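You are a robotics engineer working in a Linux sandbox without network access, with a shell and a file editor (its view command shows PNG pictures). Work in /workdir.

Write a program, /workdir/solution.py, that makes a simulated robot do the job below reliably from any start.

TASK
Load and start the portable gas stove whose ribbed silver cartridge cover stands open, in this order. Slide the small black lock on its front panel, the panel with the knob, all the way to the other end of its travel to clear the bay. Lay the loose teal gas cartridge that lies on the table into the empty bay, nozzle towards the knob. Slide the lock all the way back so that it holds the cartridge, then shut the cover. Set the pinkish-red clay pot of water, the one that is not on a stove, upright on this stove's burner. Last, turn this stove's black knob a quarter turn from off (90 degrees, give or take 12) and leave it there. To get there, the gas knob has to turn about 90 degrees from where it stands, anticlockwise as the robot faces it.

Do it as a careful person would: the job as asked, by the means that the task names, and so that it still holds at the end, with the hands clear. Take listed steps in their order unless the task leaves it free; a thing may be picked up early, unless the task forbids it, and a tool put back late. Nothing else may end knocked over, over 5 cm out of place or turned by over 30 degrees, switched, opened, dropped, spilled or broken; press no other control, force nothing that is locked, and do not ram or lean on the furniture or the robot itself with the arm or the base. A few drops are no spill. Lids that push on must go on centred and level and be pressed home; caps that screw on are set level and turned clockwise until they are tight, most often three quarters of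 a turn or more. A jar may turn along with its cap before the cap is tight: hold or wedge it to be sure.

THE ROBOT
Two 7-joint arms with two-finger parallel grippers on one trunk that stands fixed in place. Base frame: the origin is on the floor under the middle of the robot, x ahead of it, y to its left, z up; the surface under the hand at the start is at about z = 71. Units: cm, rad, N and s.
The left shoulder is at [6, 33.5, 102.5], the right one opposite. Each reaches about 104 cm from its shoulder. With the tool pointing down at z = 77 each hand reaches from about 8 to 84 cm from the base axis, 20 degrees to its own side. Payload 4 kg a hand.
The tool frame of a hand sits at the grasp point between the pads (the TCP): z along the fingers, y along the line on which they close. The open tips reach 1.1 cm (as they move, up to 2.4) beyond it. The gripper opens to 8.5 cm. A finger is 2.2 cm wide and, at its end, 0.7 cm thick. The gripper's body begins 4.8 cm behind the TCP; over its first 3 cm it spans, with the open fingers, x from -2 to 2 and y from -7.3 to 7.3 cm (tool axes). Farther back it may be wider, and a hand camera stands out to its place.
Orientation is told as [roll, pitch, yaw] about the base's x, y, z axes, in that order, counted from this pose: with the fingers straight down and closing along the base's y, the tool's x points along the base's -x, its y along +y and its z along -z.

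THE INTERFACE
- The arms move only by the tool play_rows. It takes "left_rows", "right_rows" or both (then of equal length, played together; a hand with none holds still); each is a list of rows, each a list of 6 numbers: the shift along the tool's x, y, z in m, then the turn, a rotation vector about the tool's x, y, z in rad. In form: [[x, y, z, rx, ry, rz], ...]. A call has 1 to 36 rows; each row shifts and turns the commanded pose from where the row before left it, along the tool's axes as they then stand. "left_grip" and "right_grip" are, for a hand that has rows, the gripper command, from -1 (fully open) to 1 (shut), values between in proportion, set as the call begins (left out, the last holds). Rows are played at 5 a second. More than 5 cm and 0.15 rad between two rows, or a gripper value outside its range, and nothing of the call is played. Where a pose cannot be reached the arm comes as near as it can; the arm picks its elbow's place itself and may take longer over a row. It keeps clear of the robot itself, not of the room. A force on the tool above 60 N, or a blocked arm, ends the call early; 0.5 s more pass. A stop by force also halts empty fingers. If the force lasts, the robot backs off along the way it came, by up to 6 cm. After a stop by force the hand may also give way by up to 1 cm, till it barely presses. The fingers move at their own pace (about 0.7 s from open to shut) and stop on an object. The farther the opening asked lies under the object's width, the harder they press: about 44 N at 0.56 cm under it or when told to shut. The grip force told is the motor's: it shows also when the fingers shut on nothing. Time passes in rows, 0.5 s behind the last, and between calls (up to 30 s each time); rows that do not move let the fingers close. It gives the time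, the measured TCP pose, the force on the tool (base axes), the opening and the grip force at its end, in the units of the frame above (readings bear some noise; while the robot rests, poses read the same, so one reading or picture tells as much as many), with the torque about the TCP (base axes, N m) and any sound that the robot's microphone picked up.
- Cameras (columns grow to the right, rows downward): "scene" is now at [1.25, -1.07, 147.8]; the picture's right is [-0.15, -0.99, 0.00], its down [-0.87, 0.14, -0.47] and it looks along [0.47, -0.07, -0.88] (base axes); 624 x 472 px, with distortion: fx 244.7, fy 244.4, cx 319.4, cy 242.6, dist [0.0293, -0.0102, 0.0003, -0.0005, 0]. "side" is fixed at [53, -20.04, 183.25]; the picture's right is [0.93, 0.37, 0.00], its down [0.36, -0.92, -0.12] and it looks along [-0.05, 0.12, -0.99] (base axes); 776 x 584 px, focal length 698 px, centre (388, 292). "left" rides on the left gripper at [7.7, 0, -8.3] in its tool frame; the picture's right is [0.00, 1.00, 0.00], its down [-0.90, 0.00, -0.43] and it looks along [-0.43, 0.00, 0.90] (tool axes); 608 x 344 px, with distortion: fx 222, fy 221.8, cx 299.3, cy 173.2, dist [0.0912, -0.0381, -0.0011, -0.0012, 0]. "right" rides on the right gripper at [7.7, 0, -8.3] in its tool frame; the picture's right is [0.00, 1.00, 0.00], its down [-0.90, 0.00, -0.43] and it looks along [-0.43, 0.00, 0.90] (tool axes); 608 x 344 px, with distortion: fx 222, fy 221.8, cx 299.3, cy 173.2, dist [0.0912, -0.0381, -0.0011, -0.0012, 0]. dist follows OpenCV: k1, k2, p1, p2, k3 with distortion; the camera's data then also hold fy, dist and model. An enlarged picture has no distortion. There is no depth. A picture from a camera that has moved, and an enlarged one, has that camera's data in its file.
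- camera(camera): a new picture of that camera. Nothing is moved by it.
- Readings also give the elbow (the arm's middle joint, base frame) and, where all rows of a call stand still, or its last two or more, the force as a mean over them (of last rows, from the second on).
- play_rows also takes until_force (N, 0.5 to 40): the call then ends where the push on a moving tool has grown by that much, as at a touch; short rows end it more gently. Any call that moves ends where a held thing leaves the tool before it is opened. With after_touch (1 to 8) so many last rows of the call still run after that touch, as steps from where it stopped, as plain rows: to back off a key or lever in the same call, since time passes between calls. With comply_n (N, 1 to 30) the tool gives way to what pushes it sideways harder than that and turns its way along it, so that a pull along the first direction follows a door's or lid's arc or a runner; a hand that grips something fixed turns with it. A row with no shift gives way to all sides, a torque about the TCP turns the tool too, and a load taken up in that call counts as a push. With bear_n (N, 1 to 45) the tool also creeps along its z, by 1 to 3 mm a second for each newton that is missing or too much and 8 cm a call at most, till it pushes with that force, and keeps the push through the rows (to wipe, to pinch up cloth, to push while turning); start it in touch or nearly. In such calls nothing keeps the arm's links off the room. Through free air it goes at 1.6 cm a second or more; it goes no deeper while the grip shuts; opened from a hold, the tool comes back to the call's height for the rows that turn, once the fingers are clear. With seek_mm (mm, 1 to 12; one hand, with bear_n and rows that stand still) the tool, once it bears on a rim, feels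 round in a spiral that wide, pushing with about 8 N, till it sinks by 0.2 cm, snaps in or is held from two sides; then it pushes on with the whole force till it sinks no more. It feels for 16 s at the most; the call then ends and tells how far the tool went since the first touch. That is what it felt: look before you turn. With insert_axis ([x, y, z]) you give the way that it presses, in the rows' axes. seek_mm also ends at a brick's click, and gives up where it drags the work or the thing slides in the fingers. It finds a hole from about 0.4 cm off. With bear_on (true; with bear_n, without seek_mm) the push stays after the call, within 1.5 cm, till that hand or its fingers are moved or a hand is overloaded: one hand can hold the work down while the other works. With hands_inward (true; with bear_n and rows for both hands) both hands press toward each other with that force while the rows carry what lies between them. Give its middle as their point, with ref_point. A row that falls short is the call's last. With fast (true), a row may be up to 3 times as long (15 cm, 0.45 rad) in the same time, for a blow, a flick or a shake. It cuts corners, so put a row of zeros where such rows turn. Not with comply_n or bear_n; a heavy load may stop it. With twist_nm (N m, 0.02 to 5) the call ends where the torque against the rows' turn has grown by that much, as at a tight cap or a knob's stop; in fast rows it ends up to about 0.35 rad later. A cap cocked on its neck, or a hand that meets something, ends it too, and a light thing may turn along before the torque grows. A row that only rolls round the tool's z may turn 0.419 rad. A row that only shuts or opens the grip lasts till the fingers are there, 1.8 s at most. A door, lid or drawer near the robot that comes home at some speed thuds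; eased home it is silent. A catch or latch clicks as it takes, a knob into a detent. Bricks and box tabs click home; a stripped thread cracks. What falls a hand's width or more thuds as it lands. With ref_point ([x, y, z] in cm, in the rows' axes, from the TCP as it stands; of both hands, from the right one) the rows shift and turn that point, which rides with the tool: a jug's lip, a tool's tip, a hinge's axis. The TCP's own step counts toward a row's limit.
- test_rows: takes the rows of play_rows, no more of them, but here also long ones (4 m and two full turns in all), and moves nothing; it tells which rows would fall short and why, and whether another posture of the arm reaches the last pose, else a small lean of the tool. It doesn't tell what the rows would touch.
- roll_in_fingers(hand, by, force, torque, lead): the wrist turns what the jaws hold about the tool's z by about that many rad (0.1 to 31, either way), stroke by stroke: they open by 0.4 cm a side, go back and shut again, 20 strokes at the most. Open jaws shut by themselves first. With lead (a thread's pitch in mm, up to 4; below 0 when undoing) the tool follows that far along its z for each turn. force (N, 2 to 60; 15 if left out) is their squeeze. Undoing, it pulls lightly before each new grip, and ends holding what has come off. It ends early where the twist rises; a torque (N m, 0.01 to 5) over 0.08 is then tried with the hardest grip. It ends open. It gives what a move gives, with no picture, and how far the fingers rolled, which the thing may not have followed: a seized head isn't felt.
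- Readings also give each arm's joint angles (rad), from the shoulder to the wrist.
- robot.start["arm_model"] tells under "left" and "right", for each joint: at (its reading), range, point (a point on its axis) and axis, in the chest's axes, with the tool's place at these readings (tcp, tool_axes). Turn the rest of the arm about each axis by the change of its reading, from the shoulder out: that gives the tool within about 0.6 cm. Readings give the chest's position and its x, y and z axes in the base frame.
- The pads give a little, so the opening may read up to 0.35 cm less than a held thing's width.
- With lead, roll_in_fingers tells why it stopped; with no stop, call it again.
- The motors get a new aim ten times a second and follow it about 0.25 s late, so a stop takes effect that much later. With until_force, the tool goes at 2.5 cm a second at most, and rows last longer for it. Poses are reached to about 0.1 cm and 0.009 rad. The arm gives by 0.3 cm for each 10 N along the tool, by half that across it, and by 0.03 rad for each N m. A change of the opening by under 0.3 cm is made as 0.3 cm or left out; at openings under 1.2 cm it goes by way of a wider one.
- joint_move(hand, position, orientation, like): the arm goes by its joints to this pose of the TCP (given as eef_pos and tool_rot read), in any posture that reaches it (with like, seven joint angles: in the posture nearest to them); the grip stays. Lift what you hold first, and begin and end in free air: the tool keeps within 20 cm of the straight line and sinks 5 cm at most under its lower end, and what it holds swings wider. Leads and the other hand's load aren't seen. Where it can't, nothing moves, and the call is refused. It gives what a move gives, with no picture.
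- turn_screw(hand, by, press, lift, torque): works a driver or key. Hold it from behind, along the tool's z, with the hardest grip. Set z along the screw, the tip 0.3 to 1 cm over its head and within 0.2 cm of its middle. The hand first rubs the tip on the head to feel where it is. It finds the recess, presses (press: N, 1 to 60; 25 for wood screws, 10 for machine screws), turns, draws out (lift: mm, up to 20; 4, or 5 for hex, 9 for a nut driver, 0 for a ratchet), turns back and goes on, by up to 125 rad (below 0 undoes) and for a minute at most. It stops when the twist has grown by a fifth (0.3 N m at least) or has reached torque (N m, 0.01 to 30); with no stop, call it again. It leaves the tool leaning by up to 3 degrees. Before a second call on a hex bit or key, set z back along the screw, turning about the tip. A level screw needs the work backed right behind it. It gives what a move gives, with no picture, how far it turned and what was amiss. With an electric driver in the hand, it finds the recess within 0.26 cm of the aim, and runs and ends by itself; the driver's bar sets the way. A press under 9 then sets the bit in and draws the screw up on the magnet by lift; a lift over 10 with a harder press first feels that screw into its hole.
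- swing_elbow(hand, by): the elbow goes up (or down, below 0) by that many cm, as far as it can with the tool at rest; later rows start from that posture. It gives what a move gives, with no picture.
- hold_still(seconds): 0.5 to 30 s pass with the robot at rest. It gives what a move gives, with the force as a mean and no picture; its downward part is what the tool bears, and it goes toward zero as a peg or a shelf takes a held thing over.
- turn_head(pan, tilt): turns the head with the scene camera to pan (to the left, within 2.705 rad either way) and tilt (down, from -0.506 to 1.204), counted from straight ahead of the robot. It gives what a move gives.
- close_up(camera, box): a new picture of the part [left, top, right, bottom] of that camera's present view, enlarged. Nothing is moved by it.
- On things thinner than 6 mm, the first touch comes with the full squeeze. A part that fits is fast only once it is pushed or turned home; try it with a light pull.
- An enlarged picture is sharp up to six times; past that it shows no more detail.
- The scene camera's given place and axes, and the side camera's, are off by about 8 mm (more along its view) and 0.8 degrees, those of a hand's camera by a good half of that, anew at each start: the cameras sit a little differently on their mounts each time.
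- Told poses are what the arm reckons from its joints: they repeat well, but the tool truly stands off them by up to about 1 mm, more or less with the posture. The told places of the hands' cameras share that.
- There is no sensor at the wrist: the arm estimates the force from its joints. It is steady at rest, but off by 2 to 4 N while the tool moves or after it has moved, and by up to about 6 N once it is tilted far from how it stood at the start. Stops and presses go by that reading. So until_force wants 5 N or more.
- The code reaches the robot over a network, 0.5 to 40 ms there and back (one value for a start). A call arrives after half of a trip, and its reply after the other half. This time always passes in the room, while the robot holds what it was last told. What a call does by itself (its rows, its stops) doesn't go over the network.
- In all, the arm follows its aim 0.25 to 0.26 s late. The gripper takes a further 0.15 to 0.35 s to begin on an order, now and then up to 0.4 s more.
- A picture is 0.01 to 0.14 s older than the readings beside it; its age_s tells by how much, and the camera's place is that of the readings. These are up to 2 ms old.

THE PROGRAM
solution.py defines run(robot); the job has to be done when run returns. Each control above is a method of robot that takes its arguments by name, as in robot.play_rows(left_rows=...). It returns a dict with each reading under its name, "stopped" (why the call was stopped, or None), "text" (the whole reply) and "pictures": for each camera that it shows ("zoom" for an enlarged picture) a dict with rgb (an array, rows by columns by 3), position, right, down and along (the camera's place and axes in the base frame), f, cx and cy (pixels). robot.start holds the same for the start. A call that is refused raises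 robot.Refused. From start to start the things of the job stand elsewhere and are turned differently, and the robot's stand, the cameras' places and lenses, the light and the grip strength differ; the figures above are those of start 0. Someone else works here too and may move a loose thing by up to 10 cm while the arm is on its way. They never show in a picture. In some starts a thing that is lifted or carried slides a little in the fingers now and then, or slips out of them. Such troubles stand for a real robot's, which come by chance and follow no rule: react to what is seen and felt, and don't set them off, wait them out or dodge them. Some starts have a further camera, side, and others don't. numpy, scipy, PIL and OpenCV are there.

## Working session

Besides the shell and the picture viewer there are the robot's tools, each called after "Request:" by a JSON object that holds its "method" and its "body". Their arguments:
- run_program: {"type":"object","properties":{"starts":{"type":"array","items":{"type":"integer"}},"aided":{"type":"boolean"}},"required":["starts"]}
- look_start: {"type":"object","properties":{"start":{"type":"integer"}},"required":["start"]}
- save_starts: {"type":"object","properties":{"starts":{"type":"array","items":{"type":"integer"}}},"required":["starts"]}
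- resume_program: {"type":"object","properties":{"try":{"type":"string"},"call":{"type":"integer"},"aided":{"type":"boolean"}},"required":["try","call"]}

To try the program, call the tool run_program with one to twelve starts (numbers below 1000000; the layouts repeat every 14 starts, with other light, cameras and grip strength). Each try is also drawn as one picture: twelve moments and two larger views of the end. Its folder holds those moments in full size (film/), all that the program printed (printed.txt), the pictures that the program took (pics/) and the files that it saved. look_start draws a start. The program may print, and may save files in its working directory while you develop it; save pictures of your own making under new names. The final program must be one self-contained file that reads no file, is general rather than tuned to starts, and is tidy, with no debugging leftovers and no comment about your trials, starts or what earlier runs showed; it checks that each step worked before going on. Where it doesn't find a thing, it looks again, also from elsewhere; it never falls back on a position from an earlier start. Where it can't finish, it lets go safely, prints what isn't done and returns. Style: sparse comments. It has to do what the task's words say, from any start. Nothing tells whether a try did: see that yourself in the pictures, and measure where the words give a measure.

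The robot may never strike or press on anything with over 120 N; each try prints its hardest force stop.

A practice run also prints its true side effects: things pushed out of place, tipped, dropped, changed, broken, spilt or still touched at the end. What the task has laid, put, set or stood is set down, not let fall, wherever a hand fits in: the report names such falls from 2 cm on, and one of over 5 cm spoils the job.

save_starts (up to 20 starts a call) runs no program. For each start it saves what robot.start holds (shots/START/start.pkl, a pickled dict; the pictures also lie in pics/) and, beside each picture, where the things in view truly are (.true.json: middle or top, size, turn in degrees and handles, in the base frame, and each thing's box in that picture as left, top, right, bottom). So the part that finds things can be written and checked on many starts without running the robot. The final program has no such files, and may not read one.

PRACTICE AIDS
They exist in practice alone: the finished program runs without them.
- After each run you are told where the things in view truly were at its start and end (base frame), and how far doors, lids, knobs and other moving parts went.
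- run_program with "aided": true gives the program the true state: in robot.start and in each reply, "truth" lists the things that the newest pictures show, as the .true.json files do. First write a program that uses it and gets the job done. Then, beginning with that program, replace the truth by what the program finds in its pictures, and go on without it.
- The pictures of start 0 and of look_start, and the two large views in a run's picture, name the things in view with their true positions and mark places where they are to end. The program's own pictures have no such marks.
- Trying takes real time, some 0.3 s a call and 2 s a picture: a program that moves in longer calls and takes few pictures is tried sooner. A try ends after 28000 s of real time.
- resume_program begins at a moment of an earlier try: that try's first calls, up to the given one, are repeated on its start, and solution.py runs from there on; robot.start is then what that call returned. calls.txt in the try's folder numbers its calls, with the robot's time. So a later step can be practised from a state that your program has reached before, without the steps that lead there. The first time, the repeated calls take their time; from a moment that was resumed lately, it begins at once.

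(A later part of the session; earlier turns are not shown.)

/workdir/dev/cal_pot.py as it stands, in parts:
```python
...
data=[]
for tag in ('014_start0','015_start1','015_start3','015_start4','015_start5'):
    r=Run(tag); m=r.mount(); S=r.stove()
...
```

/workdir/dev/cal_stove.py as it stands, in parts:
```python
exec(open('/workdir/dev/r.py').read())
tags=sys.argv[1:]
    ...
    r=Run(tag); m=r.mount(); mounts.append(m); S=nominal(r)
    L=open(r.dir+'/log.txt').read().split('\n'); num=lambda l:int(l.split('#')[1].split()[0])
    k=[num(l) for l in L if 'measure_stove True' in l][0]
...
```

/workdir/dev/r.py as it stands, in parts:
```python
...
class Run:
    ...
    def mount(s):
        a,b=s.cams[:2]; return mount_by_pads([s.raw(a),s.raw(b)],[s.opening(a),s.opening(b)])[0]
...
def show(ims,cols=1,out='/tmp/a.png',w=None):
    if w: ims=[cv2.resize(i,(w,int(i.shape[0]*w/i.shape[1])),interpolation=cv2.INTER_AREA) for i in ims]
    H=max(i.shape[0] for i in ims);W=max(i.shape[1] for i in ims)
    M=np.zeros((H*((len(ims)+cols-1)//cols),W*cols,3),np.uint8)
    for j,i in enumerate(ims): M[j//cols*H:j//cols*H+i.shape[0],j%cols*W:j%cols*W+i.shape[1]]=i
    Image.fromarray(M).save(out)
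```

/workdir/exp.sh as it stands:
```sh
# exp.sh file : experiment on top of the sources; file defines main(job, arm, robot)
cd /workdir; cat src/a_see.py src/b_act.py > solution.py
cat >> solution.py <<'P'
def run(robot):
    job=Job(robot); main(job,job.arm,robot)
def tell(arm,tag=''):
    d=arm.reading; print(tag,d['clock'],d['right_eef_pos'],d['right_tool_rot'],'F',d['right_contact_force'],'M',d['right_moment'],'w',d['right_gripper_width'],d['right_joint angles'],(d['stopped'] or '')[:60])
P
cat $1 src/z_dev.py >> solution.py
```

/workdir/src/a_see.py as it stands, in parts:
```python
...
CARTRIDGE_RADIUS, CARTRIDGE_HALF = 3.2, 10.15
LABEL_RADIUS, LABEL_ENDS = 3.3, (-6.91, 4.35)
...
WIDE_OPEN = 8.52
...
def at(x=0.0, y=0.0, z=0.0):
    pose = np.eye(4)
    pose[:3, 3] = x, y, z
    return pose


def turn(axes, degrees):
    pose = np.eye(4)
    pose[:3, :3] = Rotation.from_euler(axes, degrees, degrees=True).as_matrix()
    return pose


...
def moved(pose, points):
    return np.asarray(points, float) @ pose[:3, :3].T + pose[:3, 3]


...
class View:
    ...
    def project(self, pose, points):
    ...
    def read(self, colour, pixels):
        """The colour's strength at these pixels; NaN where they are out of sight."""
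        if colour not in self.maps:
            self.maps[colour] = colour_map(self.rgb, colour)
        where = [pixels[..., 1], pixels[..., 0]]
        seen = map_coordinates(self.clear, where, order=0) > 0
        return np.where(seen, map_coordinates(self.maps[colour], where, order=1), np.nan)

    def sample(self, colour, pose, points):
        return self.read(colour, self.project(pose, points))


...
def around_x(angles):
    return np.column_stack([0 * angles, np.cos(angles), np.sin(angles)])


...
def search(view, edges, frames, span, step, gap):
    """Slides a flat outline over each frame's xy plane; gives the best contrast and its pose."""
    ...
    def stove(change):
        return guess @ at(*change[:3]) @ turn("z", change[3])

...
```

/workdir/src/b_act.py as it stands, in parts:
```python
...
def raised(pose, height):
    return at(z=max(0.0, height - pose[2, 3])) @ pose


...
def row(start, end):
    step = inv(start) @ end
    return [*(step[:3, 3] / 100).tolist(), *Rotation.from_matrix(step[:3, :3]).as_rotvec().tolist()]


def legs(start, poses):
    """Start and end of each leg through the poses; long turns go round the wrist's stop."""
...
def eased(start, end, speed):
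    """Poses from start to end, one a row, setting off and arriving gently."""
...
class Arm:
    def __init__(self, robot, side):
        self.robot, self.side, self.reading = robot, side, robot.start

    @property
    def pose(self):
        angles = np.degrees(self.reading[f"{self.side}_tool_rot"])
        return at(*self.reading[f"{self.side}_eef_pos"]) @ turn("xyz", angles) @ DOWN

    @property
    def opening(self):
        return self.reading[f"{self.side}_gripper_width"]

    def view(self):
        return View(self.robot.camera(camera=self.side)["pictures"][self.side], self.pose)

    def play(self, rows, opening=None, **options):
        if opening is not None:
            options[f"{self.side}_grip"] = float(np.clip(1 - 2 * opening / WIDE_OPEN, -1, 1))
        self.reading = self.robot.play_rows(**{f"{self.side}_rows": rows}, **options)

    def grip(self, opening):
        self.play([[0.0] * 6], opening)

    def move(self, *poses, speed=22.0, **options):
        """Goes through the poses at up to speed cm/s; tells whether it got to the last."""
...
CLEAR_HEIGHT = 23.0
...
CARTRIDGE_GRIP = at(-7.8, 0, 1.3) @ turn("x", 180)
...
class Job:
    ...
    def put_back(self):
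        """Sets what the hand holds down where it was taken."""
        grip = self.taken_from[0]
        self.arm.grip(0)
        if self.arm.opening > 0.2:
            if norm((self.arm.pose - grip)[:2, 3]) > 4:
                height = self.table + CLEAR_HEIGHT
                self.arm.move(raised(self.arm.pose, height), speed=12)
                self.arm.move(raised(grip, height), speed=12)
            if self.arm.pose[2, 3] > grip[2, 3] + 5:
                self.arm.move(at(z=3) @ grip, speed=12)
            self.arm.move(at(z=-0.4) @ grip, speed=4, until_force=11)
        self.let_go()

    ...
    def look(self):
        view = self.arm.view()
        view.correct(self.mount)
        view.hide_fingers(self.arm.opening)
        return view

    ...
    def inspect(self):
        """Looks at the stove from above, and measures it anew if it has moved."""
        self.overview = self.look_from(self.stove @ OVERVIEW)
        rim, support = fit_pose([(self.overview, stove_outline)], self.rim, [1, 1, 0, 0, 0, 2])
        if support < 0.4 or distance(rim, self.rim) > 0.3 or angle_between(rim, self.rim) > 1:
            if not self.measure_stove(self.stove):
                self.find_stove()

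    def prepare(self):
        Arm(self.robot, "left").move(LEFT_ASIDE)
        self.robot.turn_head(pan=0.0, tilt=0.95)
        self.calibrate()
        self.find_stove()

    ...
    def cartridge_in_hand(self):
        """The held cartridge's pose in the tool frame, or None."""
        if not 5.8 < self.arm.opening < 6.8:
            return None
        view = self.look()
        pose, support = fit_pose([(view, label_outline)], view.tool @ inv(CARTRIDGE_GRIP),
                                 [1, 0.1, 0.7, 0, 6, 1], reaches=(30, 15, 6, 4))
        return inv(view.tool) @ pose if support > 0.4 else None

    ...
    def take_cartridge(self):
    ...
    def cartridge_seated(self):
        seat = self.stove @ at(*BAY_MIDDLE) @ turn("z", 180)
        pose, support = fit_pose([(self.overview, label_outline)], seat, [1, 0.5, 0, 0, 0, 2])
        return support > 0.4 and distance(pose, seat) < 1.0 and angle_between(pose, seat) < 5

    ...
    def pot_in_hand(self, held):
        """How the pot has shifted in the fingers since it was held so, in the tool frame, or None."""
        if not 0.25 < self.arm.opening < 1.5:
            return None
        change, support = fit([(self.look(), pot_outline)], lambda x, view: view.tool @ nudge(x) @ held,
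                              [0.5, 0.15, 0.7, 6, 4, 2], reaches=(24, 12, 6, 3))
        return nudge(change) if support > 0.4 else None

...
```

```bash
cd /workdir; ./lg 022 '== prepare' 80
```

```text
 95.0 #23 == prepare None
 95.0 #24   camera scene
 98.6 #26   rows 11 {g -1.0} [56.21, -17.35, 94.49] F [-1.0, 0.5, -0.4] w 8.53 
 98.6 #27   camera right
 98.6 #27 see_cartridge ([52.87 -16.96 74.23 | 0.0 0.0 -179.6] 1.00)
 98.6 #27 == view_cartridge [52.87 -16.96 74.23 | 0.0 0.0 -179.6]
 98.6 #27 == find_cartridge [52.87 -16.96 74.23 | 0.0 0.0 -179.6]
100.2 #30   rows 4 {g -1.0} [60.62, -16.86, 94.1] F [-0.1, -0.9, -0.3] w 8.53 
101.7 #31   rows 5  [60.71, -16.92, 85.43] F [-0.5, -0.4, 0.8] w 8.53 
101.7 #32   camera right
101.7 #32 fit_pose ([52.87 -16.99 74.28 | 0.0 0.0 -179.6] 1.00)
101.7 #32 == cartridge_still_there [52.87 -16.99 74.28 | 0.0 0.0 -179.6]
106.6 #33   rows 11 {uf: 10} [60.63, -16.95, 75.59] F [0.6, -1.6, 0.4] w 8.53 
108.2 #34   rows 1 {g 1.0} [60.64, -16.95, 75.62] F [0.9, -1.6, 0.5] w 6.44 
108.2 #34 == grasp_cartridge True
109.7 #35   rows 4  [60.63, -16.9, 78.63] F [0.3, -1.6, -1.9] w 5.15 STOP 4 held thing left the tool; the commanded pose is now the
110.9 #36   rows 1 {g 1.0} [60.88, -16.9, 79.8] F [-2.9, -2.7, 16.7] w 0.0 
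113.4 #37   rows 1 {g -1.0} [60.89, -16.88, 79.74] F [-0.6, 0.0, -0.4] w 8.53 
115.7 #38   rows 9  [60.6, -16.91, 87.63] F [-0.9, 0.2, -2.7] w 8.53 
115.7 #38 == let_go None
115.7 #38 == put_back None
117.0 #39   rows 4  [60.61, -16.92, 93.98] F [0.7, -0.5, -1.8] w 8.53 
119.9 #41   rows 12 {g -1.0} [40.51, 3.73, 95.93] F [0.0, -1.0, -0.4] w 8.53 
119.9 #42   camera right cartridge=([53.2, -16.4, 74.3], -90.0, 90)
119.9 #42 fit_pose ([50.55 1.51 70.97 | 0.0 0.0 3.1] 1.00)
119.9 #42 == inspect None
119.9 #42 fit_pose ([52.13 0.93 76.12 | 0.0 0.0 -174.3] 0.18)
119.9 #42 == cartridge_seated False
119.9 #43   camera scene
123.6 #45   rows 11 {g -1.0} [56.55, -16.98, 94.49] F [-1.1, 0.3, -1.8] w 8.53 
123.6 #46   camera right
123.6 #46 see_cartridge ([53.19 -16.37 74.25 | 0.0 0.0 -179.3] 1.00)
123.6 #46 == view_cartridge [53.19 -16.37 74.25 | 0.0 0.0 -179.3]
123.6 #46 == find_cartridge [53.19 -16.37 74.25 | 0.0 0.0 -179.3]
125.2 #49   rows 4 {g -1.0} [61.0, -16.28, 93.99] F [-0.9, -0.1, -1.2] w 8.53 
126.7 #50   rows 5  [60.92, -16.22, 85.47] F [0.3, -1.2, 0.0] w 8.53 
126.7 #51   camera right
126.7 #51 fit_pose ([53.19 -16.44 74.28 | 0.0 0.0 -179.3] 1.00)
126.7 #51 == cartridge_still_there [53.19 -16.44 74.28 | 0.0 0.0 -179.3]
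131.6 #52   rows 11 {uf: 10} [61.02, -16.34, 75.65] F [-0.1, -0.5, 0.8] w 8.53 
133.4 #53   rows 1 {g 1.0} [61.03, -16.34, 75.68] F [0.2, -0.6, 0.6] w 6.55 
133.4 #53 == grasp_cartridge True
134.8 #54   rows 4  [61.08, -16.35, 78.62] F [-0.2, -0.3, -5.1] w 6.55 
134.8 #55   camera right cartridge=([53.3, -16.4, 77.2], -90.0, 90)
134.8 #55 fit_pose ([53.23 -16.42 77.25 | -0.0 0.5 -179.6] 1.00)
134.8 #55 == cartridge_in_hand [7.85 0.04 1.33 | 180.0 -0.3 0.5]
134.8 #55 == take_cartridge True
137.3 #56   rows 10  [61.14, -16.35, 93.96] F [-0.8, -1.5, -4.9] w 6.55 
139.7 #57   rows 9  [59.19, -1.82, 95.06] F [-2.2, -2.6, -4.7] w 6.55 
139.7 #58   camera right cartridge=([51.8, -1.7, 92.2], -85.0, 102)
139.7 #58 fit_pose ([51.69 -1.82 92.31 | -19.9 11.3 -176.7] 0.84)
139.7 #58 == cartridge_in_hand [7.89 0.04 1.28 | -180.0 0.2 0.4]
141.2 #59   rows 5  [59.19, -0.42, 88.16] F [-0.3, -0.5, -3.6] w 6.55 
141.2 #60   camera right cartridge=([51.8, -0.3, 85.2], -84.0, 102)
141.2 #60 fit_pose ([51.71 -0.43 85.34 | -20.1 12.1 -176.4] 0.92)
141.2 #60 == cartridge_in_hand [7.89 0.08 1.26 | -180.0 0.2 0.4]
142.6 #61   rows 4  [59.12, -0.04, 86.03] F [-1.7, -1.3, -2.2] w 6.55 
146.2 #62   rows 13 {uf: 7} [59.15, 1.19, 80.3] F [-0.6, -1.1, 1.1] w 6.55 
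147.9 #63   rows 1 {g -0.61} [59.16, 1.19, 80.28] F [-3.1, -0.1, -1.2] w 6.88 
150.2 #64   rows 8 {uf: 10} [59.08, 0.61, 83.11] F [-1.1, -0.3, -2.3] w 6.88 
152.1 #65   rows 7  [59.2, -1.22, 92.09] F [-1.1, 1.6, -2.9] w 6.88 
152.1 #65 == lay_cartridge None
154.4 #67   rows 9 {g -1.0} [40.57, 3.69, 95.91] F [1.2, -1.0, -1.1] w 8.5 
154.4 #68   camera right cartridge=([51.9, 1.8, 76.2], -87.0, 90)
154.4 #68 fit_pose ([50.56 1.52 70.97 | 0.0 0.0 3.1] 1.00)
154.4 #68 == inspect None
154.4 #68 fit_pose ([52.01 1.68 76.12 | 0.0 0.0 -177.3] 0.71)
154.4 #68 == cartridge_seated True
154.4 #68 == load_cartridge None
```

```bash
cd /workdir; python - <<'E'
s=open('src/b_act.py').read()
def rep(a,b,n=1):
    global s
    assert s.count(a)>=1,a
    s=s.replace(a,b)
rep("self.arm.grip(0)\n        if self.arm.opening > 0.2:","if self.arm.holding:")
rep('''        self.robot, self.side, self.reading = robot, side, robot.start
''','''        self.robot, self.side, self.reading = robot, side, robot.start
        self.held_width = 0.0
''')
rep('''    def view(self):
        return View(self.robot''','''    @property
    def holding(self):
        return self.opening > max(0.25, self.held_width - 0.6)

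    def view(self):
        return View(self.robot''')
rep('''        self.play([[0.0] * 6], opening)
''','''        self.play([[0.0] * 6], opening)
        self.held_width = self.opening
''')
rep("        if not 5.8 < self.arm.opening < 6.8:\n            return None\n        view = self.look()","        if not self.arm.holding:\n            return None\n        view = self.look()")
rep("        if not 0.25 < self.arm.opening < 1.5:\n","        if not self.arm.holding:\n")
open('src/b_act.py','w').write(s)
E
cat > dev/drop.py <<'E'
def truth(robot,name):
    for c in ('scene','right','side'):
        try: t=robot._r.camera(camera=c)['truth']
        except Exception: continue
        o=[o for o in t if o['name']==name]
        if o: return o[0]
def main(job,arm,robot):
    rng=np.random.default_rng(SEED)
    job.prepare()
    for n in range(8):
        job.tried=[]
        for k in range(8):
            ok=False
            try: ok=job.take_cartridge()
            except Blocked as e: print('   blocked',str(e)[:60])
            if ok: break
            if job.taken_from is not None: job.put_back()
            job.inspect()
        else: print('FAILED'); return
        print('   taken after',k,'extra')
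        laid = (job.stove @ at(-9.1, -0.3, 4.2) @ turn("y", -12) @ turn("x", 20) @ turn("z", 180) @ at(-CARTRIDGE_HALF))
        upward = job.stove[:3, :3] @ (0, -0.2, 1)
        path=[arm.pose]
        for a,b in legs(arm.pose,[raised(arm.pose,job.table+CLEAR_HEIGHT),at(*15*upward)@laid@CARTRIDGE_GRIP,at(*8*upward)@laid@CARTRIDGE_GRIP]): path+=eased(a,b,15)
        rows=[row(a,b) for a,b in zip(path,path[1:])]
        cut=int(np.clip(len(rows)-rng.integers(*RANGE),1,len(rows)-1))
        for f in range(0,cut,36): arm.play(rows[f:min(cut,f+36)])
        p=(inv(job.stove)@arm.pose)[:3,3]
        arm.play(rows[cut:cut+3]+[[0.]*6]*2,WIDE_OPEN); job.taken_from=None
        job.inspect()
        o=truth(robot,'gas cartridge'); c=truth(robot,'cartridge cover')
        print(n,'drop at',p.round(1),'->',o and (moved(inv(job.stove),o['centre']).round(1).tolist(),o['yaw'],o['tilt']),'cover',c and c['now'],'#',_N[0])
        if job.cartridge_seated(): print('seated'); return
E
(echo "SEED=1; RANGE=(6,16)"; cat dev/drop.py) > /tmp/e.py; sh exp.sh /tmp/e.py; python -c "import solution"
```

```text
(no output)
```

Request:
{"method": "resume_program", "body": {"try": "020_start7", "call": 34, "aided": true}}

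```text
start 7: the program ran to its end; ended at 702 s after 501 calls; force stops 0; side effects: stove gas was dropped, not set down; picture: runs/023_start7/film.png
truly, at the start (base frame, cm): cartridge lock middle [43.9, 6.1, 78.2], slid to 4.2 (shut 0.0, open 4.2); gas cartridge middle [52.8, -17.0, 74.2], turned -90.0 degrees; first stove cartridge bay top [51.1, 4.2, 72.9], turned -86.0 degrees; cartridge cover middle [51.8, -4.2, 77.3], turned to 100.0 degrees (shut 0.0, open 100.0); clay pot middle [91.0, -22.9, 74.5], turned -132.0 degrees; first stove burner top [48.7, 21.2, 80.9], turned -86.0 degrees; gas knob middle [36.0, 2.9, 76.1], turned to 0.0 degrees (shut 0.0, open 100.0); wind guard middle [48.7, 21.2, 80.9], turned -86.0 degrees; gas stove middle [49.0, 16.4, 76.0], turned -86.0 degrees; folded hand towel middle [46.1, 43.1, 72.2], its own corners [[36.7, 48.3, 71.3], [36.6, 47.5, 71.9], [35.7, 46.6, 72.4], [37.3, 48.3, 73.0]], 27% lying open
truly, at the end (base frame, cm): cartridge lock middle [43.6, 10.0, 78.2], slid to 0.27 (shut 0.0, open 4.2); gas cartridge middle [53.4, 3.1, 78.9], turned 57.0 degrees; first stove cartridge bay top [51.1, 4.2, 72.9], turned -86.0 degrees; cartridge cover middle [51.7, -4.2, 77.3], turned to 100.0 degrees (shut 0.0, open 100.0); clay pot middle [90.6, -22.8, 74.5], turned -131.0 degrees; first stove burner top [48.7, 21.2, 80.9], turned -86.0 degrees; gas knob middle [36.0, 2.9, 76.1], turned to 0.0 degrees (shut 0.0, open 100.0); wind guard middle [48.5, 20.7, 80.9], turned -86.0 degrees; gas stove middle [49.0, 16.4, 76.0], turned -86.0 degrees; wooden pestle middle [48.1, 67.2, 85.1], turned -100.0 degrees; folded hand towel middle [46.1, 43.1, 72.2], its own corners [[36.7, 48.3, 71.3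], [36.6, 47.5, 71.9], [35.7, 46.6, 72.4], [37.3, 48.3, 73.0]], 27% lying open; wooden mortar middle [46.7, 70.4, 79.4], turned -50.0 degrees
truly, parts that move: cartridge lock slides from 0 (shut) to 42 (open) mm: 42 at the start, -0 to 42 on the way, 2.7 at the end; cartridge cover turns from 0 (shut) to 100 (open) degrees: 100 at the start, 99.2 to 100 on the way, 100 at the end; gas knob turns from 0 (shut) to 100 (open) degrees: 0 at the start, 0 to 0 on the way, 0 at the end
   taken after 0 extra
0 drop at [  8.7 -15.7  23.4] -> ([25.7, -30.8, 3.3], -16.0, 90) cover 100.0 # 41
   taken after 6 extra
1 drop at [  9.2 -17.4  23.3] -> ([9.1, -13.7, 3.3], -84.0, 90) cover 100.0 # 166
   taken after 1 extra
2 drop at [  9.8 -21.3  23.1] -> ([6.0, -12.3, 3.3], -83.0, 90) cover 100.0 # 206
   taken after 3 extra
3 drop at [  9.8 -22.6  22.5] -> ([4.8, -22.8, 3.3], 95.0, 90) cover 100.0 # 297
   taken after 0 extra
4 drop at [ 8.6 -5.2 24. ] -> ([3.8, -2.1, 8.4], 57.0, 108) cover 100.0 # 315
FAILED
```

```bash
cd /workdir; X='camera scene$\|camera right$\|inspect\|let_go\|view_cart\|rows.*w 8.5. $\|still_there\|turn_head' W=150 ./lg 023 '#41 ' 62
```

```text
 84.5 #41   camera right cartridge=([78.1, -24.4, 74.3], -16.0, 90)
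 84.5 #41 fit_pose ([49.93 4.25 71.03 | 0.0 0.0 4.8] 1.00)
 84.5 #41 fit_pose ([51.29 3.97 76.18 | 0.0 0.0 -173.8] 0.27)
 84.5 #41 == cartridge_seated False
 89.3 #44   rows 17 {g -1.0} [70.97, -24.7, 94.02] F [0.2, 0.4, -1.8] w 8.48 
 90.3 #45   rows 2  [70.78, -24.7, 92.78] F [0.2, -1.4, -0.8] w 8.48 
 90.3 #46 see_cartridge ([77.91 -24.23 74.22 | 0.0 0.0 -105.5] 0.99)
 90.3 #46 == find_cartridge [77.91 -24.23 74.22 | 0.0 0.0 -105.5]
 96.5 #49   rows 25 {g -1.0} [74.55, -23.26, 93.99] F [1.1, -0.8, -1.1] w 8.48 
 98.0 #50   rows 5  [74.55, -23.36, 83.87] F [1.1, -0.9, 0.2] w 8.48 
 98.0 #51 fit_pose ([78.08 -24.16 74.29 | 0.0 0.0 -105.7] 0.98)
102.4 #52   rows 11 {uf: 10} [77.71, -24.05, 77.35] F [0.0, 0.1, 0.5] w 8.55 STOP 8 touch
103.8 #53   rows 4  [74.67, -23.24, 83.9] F [1.8, 0.2, -1.5] w 8.48 
103.8 #53 == grasp_cartridge False
103.8 #53 == shift_cartridge None
103.8 #53 == take_cartridge False
105.3 #54   rows 5  [74.71, -23.21, 93.96] F [2.2, -1.2, 0.5] w 8.48 
110.9 #56   rows 25 {g -1.0} [39.82, 6.37, 96.12] F [-0.7, -1.0, -0.9] w 8.48 
110.9 #57 fit_pose ([49.94 4.25 71.03 | 0.0 0.0 4.8] 1.00)
115.5 #60   rows 17 {g -1.0} [70.91, -24.6, 94.05] F [0.1, 0.9, -1.6] w 8.48 
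116.4 #61   rows 2  [70.93, -24.64, 92.81] F [1.4, 0.1, -0.4] w 8.48 
116.4 #62 see_cartridge ([77.93 -24.21 74.23 | 0.0 0.0 -105.5] 0.99)
116.4 #62 == find_cartridge [77.93 -24.21 74.23 | 0.0 0.0 -105.5]
122.6 #65   rows 25 {g -1.0} [75.56, -19.34, 94.04] F [1.5, -0.9, -0.5] w 8.48 
124.1 #66   rows 5  [75.59, -19.41, 83.82] F [2.4, -1.1, -1.0] w 8.48 
124.1 #67 fit_pose ([78.09 -24.23 74.19 | 0.0 0.0 -105.7] 0.90)
129.2 #68   rows 11 {uf: 10} [79.1, -20.33, 74.45] F [0.7, -0.7, -2.4] w 8.48 
134.7 #69   rows 1 {g 1.0} [79.19, -20.4, 74.88] F [2.7, -0.8, 2.1] w 7.13 
134.7 #69 == grasp_cartridge False
134.7 #69 == shift_cartridge None
134.7 #69 == take_cartridge False
135.8 #70   rows 3 {uf: 11} [79.26, -20.37, 74.74] F [0.7, -2.5, 10.0] w 7.29 
140.2 #72 == put_back None
147.5 #76   camera right cartridge=([76.9, -24.2, 74.3], -15.0, 90) pot=([90.5, -22.8, 74.5], -131.0, 0)
147.5 #76 fit_pose ([49.89 4.18 71.03 | 0.0 0.0 4.7] 1.00)
153.2 #81 see_cartridge ([76.81 -23.98 74.26 | 0.0 0.0 -105.0] 0.99)
153.2 #81 == find_cartridge [76.81 -23.98 74.26 | 0.0 0.0 -105.0]
161.1 #86 fit_pose ([76.79 -24.11 73.94 | 0.0 0.0 -105.1] 0.76)
166.2 #87   rows 12 {uf: 10} [75.78, -27.96, 75.13] F [0.7, -0.6, -1.0] w 8.51 STOP 11 touch
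167.7 #88 == grasp_cartridge False
167.7 #88 == shift_cartridge None
167.7 #88 == take_cartridge False
174.7 #92   camera right pot=([90.6, -22.8, 74.5], -131.0, 0)
174.7 #92 fit_pose ([49.94 4.24 71.03 | 0.0 0.0 4.7] 1.00)
180.3 #97 see_cartridge ([76.82 -24.01 74.28 | 0.0 0.0 -105.0] 0.99)
180.3 #97 == find_cartridge [76.82 -24.01 74.28 | 0.0 0.0 -105.0]
188.0 #102 fit_pose ([76.96 -23.89 74.29 | 0.0 0.0 -105.3] 0.97)
192.6 #103   rows 11 {uf: 10} [76.48, -23.75, 76.58] F [0.2, 0.1, -0.7] w 8.61 STOP 9 touch
193.9 #104 == grasp_cartridge False
193.9 #104 == shift_cartridge None
193.9 #104 == take_cartridge False
201.0 #108 fit_pose ([49.96 4.25 71.03 | 0.0 0.0 4.8] 1.00)
206.8 #113 see_cartridge ([76.82 -23.97 74.25 | 0.0 0.0 -105.0] 0.99)
206.8 #113 == find_cartridge [76.82 -23.97 74.25 | 0.0 0.0 -105.0]
214.6 #118 fit_pose ([77.01 -23.95 74.24 | 0.0 0.0 -105.2] 0.98)
218.9 #119   rows 11 {uf: 10} [77.4, -19.88, 77.39] F [0.9, -0.4, 0.5] w 8.61 STOP 8 touch
220.2 #120 == grasp_cartridge False
220.2 #120 == shift_cartridge None
220.2 #120 == take_cartridge False
227.4 #124 fit_pose ([49.93 4.24 71.03 | 0.0 0.0 4.7] 1.00)
232.9 #129 see_cartridge ([76.81 -23.99 74.28 | 0.0 0.0 -105.1] 0.99)
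232.9 #129 == find_cartridge [76.81 -23.99 74.28 | 0.0 0.0 -105.1]
```

View /workdir/runs/023_start7/film.png

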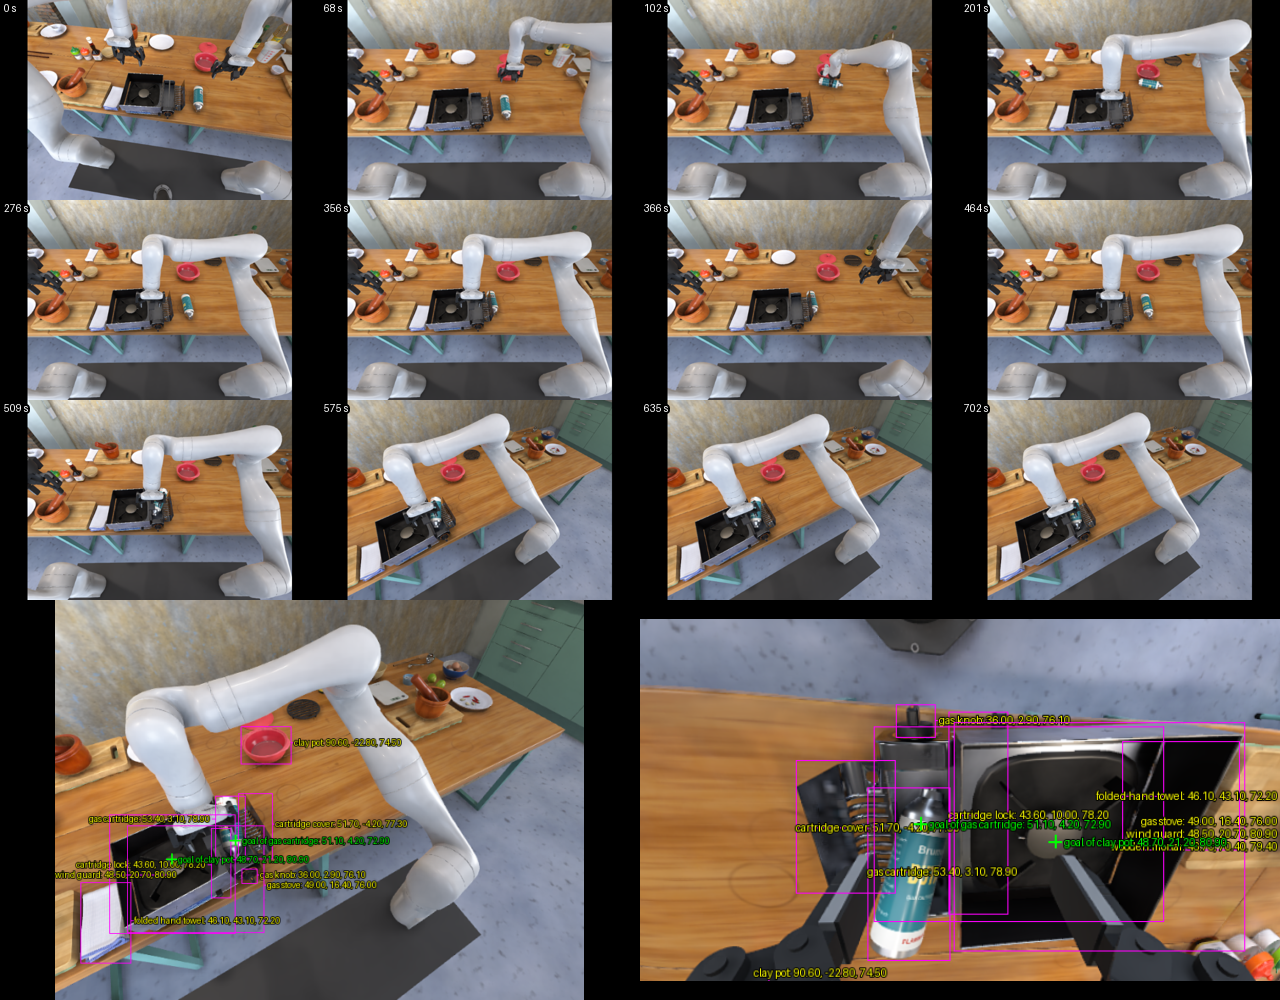

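```bash
cd /workdir; X='camera scene$\|camera right$\|inspect\|let_go\|view_cart\|rows [0-9]*  .*w 8.[45]. $\|g -1.0.*w 8.[45]. $\|still_there\|turn_head\|take_cart\|shift_cart\|| 0.0 0.0 4..\] 1.00' W=150 ./lg 023 '#166 ' 100
```

```text
297.9 #166   camera right cartridge=([60.2, -8.7, 74.3], -84.0, 90)
297.9 #166 fit_pose ([51.33 3.89 76.18 | 0.0 0.0 -172.9] 0.25)
297.9 #166 == cartridge_seated False
301.5 #170 see_cartridge ([60.15 -8.64 74.21 | 0.0 0.0 -174.1] 0.96)
301.5 #170 == find_cartridge [60.15 -8.64 74.21 | 0.0 0.0 -174.1]
305.5 #175 fit_pose ([60.20 -8.62 74.30 | 0.0 0.0 -174.5] 1.00)
310.5 #176   rows 11 {uf: 10} [67.69, -7.92, 74.54] F [-0.7, -1.5, 0.3] w 8.48 
312.4 #177   rows 1 {g 1.0} [67.7, -7.92, 74.55] F [-0.4, -1.2, 0.1] w 6.44 
312.4 #177 == grasp_cartridge True
313.7 #178   rows 4  [67.74, -8.96, 77.27] F [-0.1, -1.3, -4.0] w 6.44 
316.7 #179   rows 12  [67.7, -8.97, 94.07] F [-1.1, -0.6, -4.0] w 6.44 
319.0 #180   rows 9  [61.3, -17.97, 94.1] F [-0.4, 0.8, -4.6] w 6.44 
322.0 #181   rows 12  [61.39, -18.05, 77.48] F [-0.5, -0.5, -3.3] w 6.44 
324.3 #182   rows 8 {uf: 11} [61.35, -17.91, 74.61] F [0.1, -0.7, 5.0] w 6.4 
328.9 #184 == put_back None
333.6 #188   camera right cartridge=([53.9, -18.5, 74.2], -85.0, 90)
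337.3 #192 see_cartridge ([53.80 -18.45 74.23 | 0.0 0.0 -175.3] 1.00)
337.3 #192 == find_cartridge [53.80 -18.45 74.23 | 0.0 0.0 -175.3]
340.5 #197 fit_pose ([53.85 -18.51 74.21 | 0.0 0.0 -175.2] 1.00)
345.5 #198   rows 11 {uf: 10} [61.58, -17.84, 75.52] F [1.3, -0.4, 0.0] w 8.51 
347.4 #199   rows 1 {g 1.0} [61.59, -17.84, 75.55] F [1.2, -0.1, 0.0] w 6.44 
347.4 #199 == grasp_cartridge True
348.7 #200   rows 4  [61.64, -17.85, 78.53] F [0.8, 0.3, -4.1] w 6.44 
348.7 #201   camera right cartridge=([53.9, -18.5, 77.1], -85.0, 90)
348.7 #201 fit_pose ([53.86 -18.50 77.21 | -0.1 0.2 -174.9] 1.00)
348.7 #201 == cartridge_in_hand [7.81 0.03 1.31 | -180.0 -0.1 -0.1]
351.5 #202   rows 11  [61.44, -16.24, 94.16] F [-0.4, -1.3, -3.7] w 6.44 
353.1 #203   rows 5 {g -1.0} [60.32, -9.65, 94.49] F [-0.7, -1.8, 0.5] w 8.48  heard: thud
355.9 #206   camera right cartridge=([57.0, -7.6, 74.3], -83.0, 90)
355.9 #206 fit_pose ([51.66 3.94 76.18 | 0.0 0.0 -172.8] 0.23)
355.9 #206 == cartridge_seated False
372.1 #221 see_cartridge ([56.19 -4.41 74.25 | 0.0 0.0 94.1] 0.58)
372.1 #221 see_cartridge ([56.94 -7.48 74.27 | 0.0 0.0 -172.5] 0.77)
372.1 #221 see_cartridge ([56.93 -7.48 74.27 | 0.0 0.0 -172.4] 0.77)
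372.1 #221 see_cartridge ([56.93 -7.49 74.27 | 0.0 0.0 -172.4] 0.77)
377.7 #225 see_cartridge ([56.98 -7.44 74.26 | 0.0 0.0 -172.6] 0.72)
377.7 #225 == find_cartridge [56.98 -7.44 74.26 | 0.0 0.0 -172.6]
381.8 #228   rows 15 {g -0.69} [54.05, -16.24, 93.99] F [0.3, -0.1, -0.8] w 7.19 
383.4 #229   rows 5  [54.09, -16.26, 83.56] F [-1.1, -2.2, 0.2] w 7.19 
383.4 #230 fit_pose ([56.94 -7.54 74.28 | 0.0 0.0 -172.3] 0.77)
388.4 #231   rows 11 {uf: 10} [53.17, -9.73, 76.16] F [-0.8, -1.4, -0.6] w 7.19 
390.1 #232   rows 1 {g 1.0} [53.2, -9.75, 76.17] F [-0.3, -1.4, -0.6] w 6.2 
390.1 #232 == grasp_cartridge True
392.2 #233   rows 8  [53.76, -13.58, 76.21] F [0.0, -2.2, -0.1] w 6.2 
393.4 #234   rows 1 {g -0.69} [53.76, -13.58, 76.35] F [0.0, -2.1, -0.2] w 7.23 
395.7 #235   rows 9  [54.54, -19.59, 82.95] F [-0.8, -1.2, -1.5] w 7.23 
397.2 #236   rows 5  [54.52, -19.63, 94.06] F [-1.2, -1.5, -1.5] w 7.23 
400.2 #239   camera right cartridge=([57.2, -7.5, 74.3], 96.0, 90)
403.7 #243 see_cartridge ([57.10 -7.44 74.26 | 0.0 0.0 -173.3] 0.70)
403.7 #243 == find_cartridge [57.10 -7.44 74.26 | 0.0 0.0 -173.3]
407.1 #246   rows 11 {g -0.69} [65.56, -14.8, 94.08] F [-0.5, -3.2, 0.0] w 7.23 
408.7 #247   rows 5  [65.53, -14.91, 83.53] F [-0.8, -1.7, 0.0] w 7.23 
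408.7 #248 fit_pose ([57.17 -7.42 74.18 | 0.0 0.0 -173.2] 0.80)
413.8 #249   rows 11 {uf: 10} [64.83, -8.14, 76.0] F [-0.4, -2.5, -2.2] w 7.23 
416.2 #250   rows 1 {g 1.0} [64.84, -8.17, 76.01] F [-0.6, -3.3, -2.0] w 6.27 
416.2 #250 == grasp_cartridge True
419.1 #251   rows 8  [65.22, -12.18, 76.4] F [-1.0, -0.6, -1.3] w 6.27 
420.2 #252   rows 1 {g -0.69} [65.22, -12.2, 76.29] F [-1.4, -0.9, -0.5] w 7.23 
422.6 #253   rows 9  [66.01, -18.19, 82.97] F [-0.7, -1.7, -1.1] w 7.23 
424.1 #254   rows 5  [65.99, -18.14, 94.11] F [0.4, -1.4, -1.4] w 7.23 
427.5 #257   camera right cartridge=([57.2, -7.4, 74.3], 95.0, 90)
430.6 #261 see_cartridge ([57.14 -7.32 74.29 | 0.0 0.0 -174.3] 0.79)
430.6 #261 == find_cartridge [57.14 -7.32 74.29 | 0.0 0.0 -174.3]
434.0 #264   rows 10 {g -0.78} [65.31, -13.93, 94.0] F [-2.3, -2.8, 0.4] w 7.66 
435.7 #265   rows 6  [65.3, -13.8, 82.44] F [-0.3, -2.0, 0.1] w 7.66 
435.7 #266 fit_pose ([57.16 -7.41 74.30 | 0.0 0.0 -174.3] 0.83)
440.7 #267   rows 11 {uf: 10} [64.73, -7.37, 75.06] F [-1.7, -2.2, -0.6] w 7.66 
442.6 #268   rows 1 {g 1.0} [64.74, -7.37, 75.11] F [-2.0, -2.4, 0.0] w 6.57 
442.6 #268 == grasp_cartridge True
444.1 #269   rows 4  [64.86, -9.18, 77.22] F [-0.1, -1.9, -3.7] w 6.57 
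447.2 #270   rows 13  [64.91, -9.23, 94.01] F [-1.4, 0.0, -3.7] w 6.57 
450.2 #271   rows 12  [61.35, -17.94, 94.11] F [-1.0, -2.3, -3.9] w 6.57 
453.1 #272   rows 12  [61.38, -17.93, 78.23] F [-0.5, -1.6, -3.3] w 6.57 
455.5 #273   rows 8 {uf: 11} [61.35, -17.91, 75.4] F [-1.2, -1.7, 6.1] w 6.57 
459.4 #275 == put_back None
464.1 #279   camera right cartridge=([53.9, -18.3, 74.3], 95.0, 90)
467.9 #283 see_cartridge ([53.73 -18.25 74.25 | 0.0 0.0 -174.8] 0.97)
467.9 #283 == find_cartridge [53.73 -18.25 74.25 | 0.0 0.0 -174.8]
471.0 #288 fit_pose ([53.84 -18.26 74.27 | 0.0 0.0 -174.7] 0.92)
476.1 #289   rows 11 {uf: 10} [61.59, -17.58, 75.56] F [0.3, 0.8, -0.9] w 8.51 
477.9 #290   rows 1 {g 1.0} [61.6, -17.58, 75.59] F [0.3, 1.0, -0.9] w 6.53 
477.9 #290 == grasp_cartridge True
479.3 #291   rows 4  [61.67, -17.6, 78.62] F [0.3, 0.9, -1.0] w 6.44 
479.3 #292   camera right cartridge=([54.1, -18.4, 75.6], 84.0, 102)
479.3 #292 fit_pose ([54.06 -18.35 75.68 | 0.0 12.3 -174.0] 0.91)
479.3 #292 == cartridge_in_hand [7.64 -0.01 2.96 | -180.0 -12.4 -0.4]
481.5 #293   rows 8  [61.6, -17.55, 93.55] F [-0.2, -0.7, -4.3] w 6.44 
483.0 #294   rows 5 {g -1.0} [61.29, -15.77, 94.09] F [-0.3, -0.3, -1.0] w 8.48  heard: thud
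486.2 #297   camera right cartridge=([56.6, -18.1, 74.3], 95.0, 90)
486.2 #297 fit_pose ([51.50 3.97 76.18 | 0.0 0.0 -173.7] 0.28)
486.2 #297 == cartridge_seated False
490.0 #301 see_cartridge ([56.56 -18.05 74.26 | 0.0 0.0 -174.8] 1.00)
490.0 #301 == find_cartridge [56.56 -18.05 74.26 | 0.0 0.0 -174.8]
493.1 #306 fit_pose ([56.65 -18.13 74.24 | 0.0 0.0 -174.9] 0.92)
498.1 #307   rows 11 {uf: 10} [64.38, -17.5, 75.56] F [-0.1, 0.1, -0.1] w 8.48 
500.0 #308   rows 1 {g 1.0} [64.39, -17.5, 75.57] F [-0.1, 0.2, 0.1] w 6.47 
500.0 #308 == grasp_cartridge True
501.3 #309   rows 4  [64.43, -17.47, 78.63] F [-1.0, -0.4, -3.7] w 6.44 
501.3 #310   camera right cartridge=([56.8, -18.1, 76.1], 86.0, 99)
501.3 #310 fit_pose ([56.74 -18.12 76.17 | 0.1 9.0 -174.9] 0.93)
```

```bash
cd /workdir; X='camera scene$\|camera right$\|inspect\|let_go\|view_cart\|rows [0-9]*  .*w 8.[45]. $\|g -1.0.*w 8.[45]. $\|still_there\|turn_head\|take_cart\|shift_cart\|| 0.0 0.0 4..\] 1.00\|seated\|76.18' W=150 ./lg 023 '#315 ' 44
```

```text
509.3 #315   camera right cartridge=([53.9, 2.4, 79.4], 57.0, 108)
519.6 #323 see_cartridge ([56.08 1.62 79.98 | -0.0 -16.1 -22.3] 0.91)
519.6 #323 see_cartridge ([53.80 2.53 79.28 | 0.0 16.7 157.9] 0.91)
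519.6 #323 see_cartridge ([54.63 2.47 77.30 | 0.0 -9.7 159.9] 0.56)
519.6 #323 see_cartridge ([53.80 2.53 79.30 | 0.0 16.8 157.9] 0.91)
519.6 #323 see_cartridge ([53.80 2.52 79.32 | 0.0 16.7 157.9] 0.91)
519.6 #323 see_cartridge ([53.79 2.53 79.34 | 0.0 16.5 157.9] 0.91)
519.6 #323 see_cartridge ([53.32 2.16 85.54 | 0.0 12.0 158.1] 0.60)
524.2 #326 see_cartridge ([56.13 1.64 79.88 | -0.0 -16.3 -22.2] 0.89)
524.2 #326 == find_cartridge [56.13 1.64 79.88 | -0.0 -16.3 -22.2]
527.4 #329   rows 10 {g -0.78} [46.67, 5.55, 94.14] F [0.5, 0.2, -0.1] w 7.59 
528.7 #330   rows 4  [46.58, 5.48, 88.28] F [2.4, -1.2, 0.5] w 7.59 
528.7 #331 fit_pose ([56.07 1.58 79.92 | -0.2 -16.3 -21.6] 0.69)
531.3 #332   rows 11 {uf: 10} [47.43, 5.53, 85.45] F [1.4, -0.5, -1.0] w 7.66 STOP 5 touch
532.5 #333   rows 3  [46.59, 5.43, 88.42] F [0.3, 0.0, -2.3] w 7.66 
532.5 #333 == grasp_cartridge False
533.8 #334   rows 4  [46.48, 5.45, 94.01] F [0.5, -0.5, -0.6] w 7.66 
536.0 #337   camera right lock=0.02 guard=([48.7, 20.9, 80.9], -86.0, 0)
538.4 #341 see_cartridge ([56.10 1.61 80.06 | 0.0 -18.3 -21.8] 0.91)
538.4 #341 see_cartridge ([53.83 2.49 79.28 | 0.0 18.5 158.8] 0.91)
538.4 #341 see_cartridge ([53.87 2.49 80.00 | 0.0 -11.4 160.9] 0.61)
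538.4 #341 see_cartridge ([55.19 1.77 81.94 | 0.0 14.1 158.5] 0.69)
538.4 #341 see_cartridge ([53.81 2.49 79.32 | 0.0 18.4 158.8] 0.91)
538.4 #341 see_cartridge ([53.81 2.50 79.34 | 0.0 18.1 158.7] 0.90)
538.4 #341 see_cartridge ([52.56 2.36 85.68 | 0.0 13.6 158.7] 0.60)
543.2 #344 see_cartridge ([56.15 1.63 79.99 | 0.0 -17.6 -22.1] 0.87)
543.2 #344 == find_cartridge [56.15 1.63 79.99 | 0.0 -17.6 -22.1]
546.5 #347   rows 11 {g -0.78} [51.14, 7.7, 94.0] F [0.0, 1.4, -1.7] w 7.66 
547.7 #348   rows 3  [51.13, 7.7, 88.66] F [0.6, 0.9, -0.8] w 7.66 
547.7 #349 fit_pose ([56.06 1.42 80.07 | 0.1 -17.6 -22.5] 0.60)
550.2 #350   rows 11 {uf: 10} [51.53, 6.68, 86.4] F [1.5, 1.5, 2.0] w 7.72 STOP 5 touch
551.1 #351   rows 2  [51.04, 7.45, 88.49] F [0.7, 1.2, -1.6] w 7.66 
551.1 #351 == grasp_cartridge False
552.3 #352   rows 3  [50.99, 7.46, 94.1] F [0.8, 0.7, -1.9] w 7.66 
555.0 #355   camera right lock=0.27 guard=([48.6, 20.7, 80.9], -86.0, 0)
558.7 #361 fit_pose ([50.31 4.05 70.66 | 0.0 0.0 4.5] 0.80)
561.9 #365 fit_stove_and_mount ([50.13 4.21 70.98 | 0.0 0.0 4.9] [0.00 0.00 -0.00 | 0.1 -0.1 -0.1] 0.47)
561.9 #365 == measure_stove False
567.9 #373 fit_pose ([50.32 4.07 70.66 | 0.0 0.0 4.4] 0.83)
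570.9 #377 fit_stove_and_mount ([50.27 4.09 70.86 | 0.0 0.0 4.2] [0.00 -0.00 -0.01 | -0.2 -0.3 0.1] 0.79)
574.5 #381 == measure_stove True
574.5 #381 == find_stove None
576.9 #385 see_cartridge ([56.21 1.67 80.11 | 0.0 -18.1 -21.6] 0.91)
576.9 #385 see_cartridge ([53.95 2.57 79.32 | 0.0 18.5 158.3] 0.91)
```

```bash
cd /workdir; cat > /tmp/v.py <<'E'
exec(open('/workdir/dev/r.py').read())
def tail_score(view,pose):
    eye=(inv(pose)@view.pose)[:3,3]
    arc=CARTRIDGE_RADIUS*around_x(np.arctan2(eye[2],eye[1])+np.linspace(-1,1,21))
    out=[]
    for end in LABEL_ENDS:
        band,beyond=(view.sample("dark",pose,[arc+(end+np.sign(end)*x,0,0) for x in xs]) for xs in ((1.2,1.5,1.8),(2.5,2.7,2.9)))
        out.append(np.nanmedian(np.abs(band-beyond)))
    return out
ims=[]
for tag in ('023','020_start10','020_start11','020_start7','020_start8','020_start12','020_start13','019_start4','019_start5','019_start6','019_start9','015_start1','015_start3'):
    R=Run(tag); m=R.mount(); import re
    seen=set()
    for l in open(R.dir+'/log.txt'):
        g=re.search(r'#(\d+) == find_cartridge \[(.*)\]',l)
        if not g: continue
        i=int(g[1]); p=[float(x) for x in g[2].replace('|','').split()]
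        key=tuple(np.round(np.array(p[:2])/2))
        if key in seen: continue
        seen.add(key)
        pose=at(*p[:3])@turn('xyz',p[3:]); v=R.view(i,m); sc=tail_score(v,pose)
        print(tag,i,p,np.round(sc,2))
        if tag in('023','020_start10'):
            c=v.project(pose,[(0,0,0)])[0].astype(int); im=np.pad(v.rgb,((100,100),(100,100),(0,0)))[c[1]:c[1]+200,c[0]:c[0]+200]; ims.append(cv2.resize(im,None,fx=1.3,fy=1.3))
show(ims,5)
E
python /tmp/v.py
```

```text
023 27 [52.73, -16.94, 74.25, 0.0, 0.0, -180.0] [1.72 1.27]
023 46 [77.91, -24.23, 74.22, 0.0, 0.0, -105.5] [1.19 1.2 ]
023 81 [76.81, -23.98, 74.26, 0.0, 0.0, -105.0] [1.23 1.22]
023 152 [53.58, -18.59, 74.27, 0.0, 0.0, -175.2] [1.58 1.1 ]
023 170 [60.15, -8.64, 74.21, 0.0, 0.0, -174.1] [1.52 0.61]
023 225 [56.98, -7.44, 74.26, 0.0, 0.0, -172.6] [1.42 0.54]
023 243 [57.1, -7.44, 74.26, 0.0, 0.0, -173.3] [1.26 0.65]
023 301 [56.56, -18.05, 74.26, 0.0, 0.0, -174.8] [1.54 1.13]
023 326 [56.13, 1.64, 79.88, -0.0, -16.3, -22.2] [0.92 0.53]
023 406 [54.02, 2.54, 79.3, 0.0, 19.1, 158.0] [0.84 0.96]
020_start10 38 [57.98, -17.0, 74.25, 0.0, 0.0, 179.9] [1.32 0.84]
020_start10 60 [58.13, -9.5, 74.2, 0.0, 0.0, -164.7] [0.52 0.55]
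020_start11 38 [52.79, -17.05, 74.25, 0.0, 0.0, -179.9] [1.76 1.54]
020_start11 63 [53.31, -7.83, 74.26, 0.0, 0.0, -177.1] [1.2  0.54]
020_start7 38 [52.77, -16.97, 74.21, 0.0, 0.0, 180.0] [1.71 1.24]
020_start8 38 [47.84, -22.02, 74.22, 0.0, 0.0, 180.0] [1.68 1.2 ]
020_start12 38 [52.81, -17.05, 74.24, 0.0, 0.0, 180.0] [1.63 1.32]
020_start13 38 [57.89, -16.99, 74.0, 0.0, 0.0, 180.0] [1.37 0.72]
019_start4 38 [52.84, -16.95, 74.24, 0.0, 0.0, 179.8] [1.54 1.26]
019_start5 38 [52.78, -21.88, 74.29, 0.0, 0.0, 179.9] [1.41 1.14]
019_start6 38 [52.99, -11.99, 74.26, 0.0, 0.0, 179.6] [1.19 0.9 ]
019_start6 58 [62.06, -12.02, 74.27, 0.0, 0.0, 178.1] [1.21 0.84]
019_start9 38 [52.93, -17.04, 74.13, 0.0, 0.0, 179.7] [1.26 1.05]
015_start1 38 [47.73, -12.1, 74.14, 0.0, 0.0, 179.8] [1.19 1.09]
015_start1 49 [54.92, -16.88, 74.1, 0.0, 0.0, 119.6] [0.94 1.33]
015_start3 38 [47.74, -12.15, 74.09, 0.0, 0.0, 179.7] [0.87 0.92]
```

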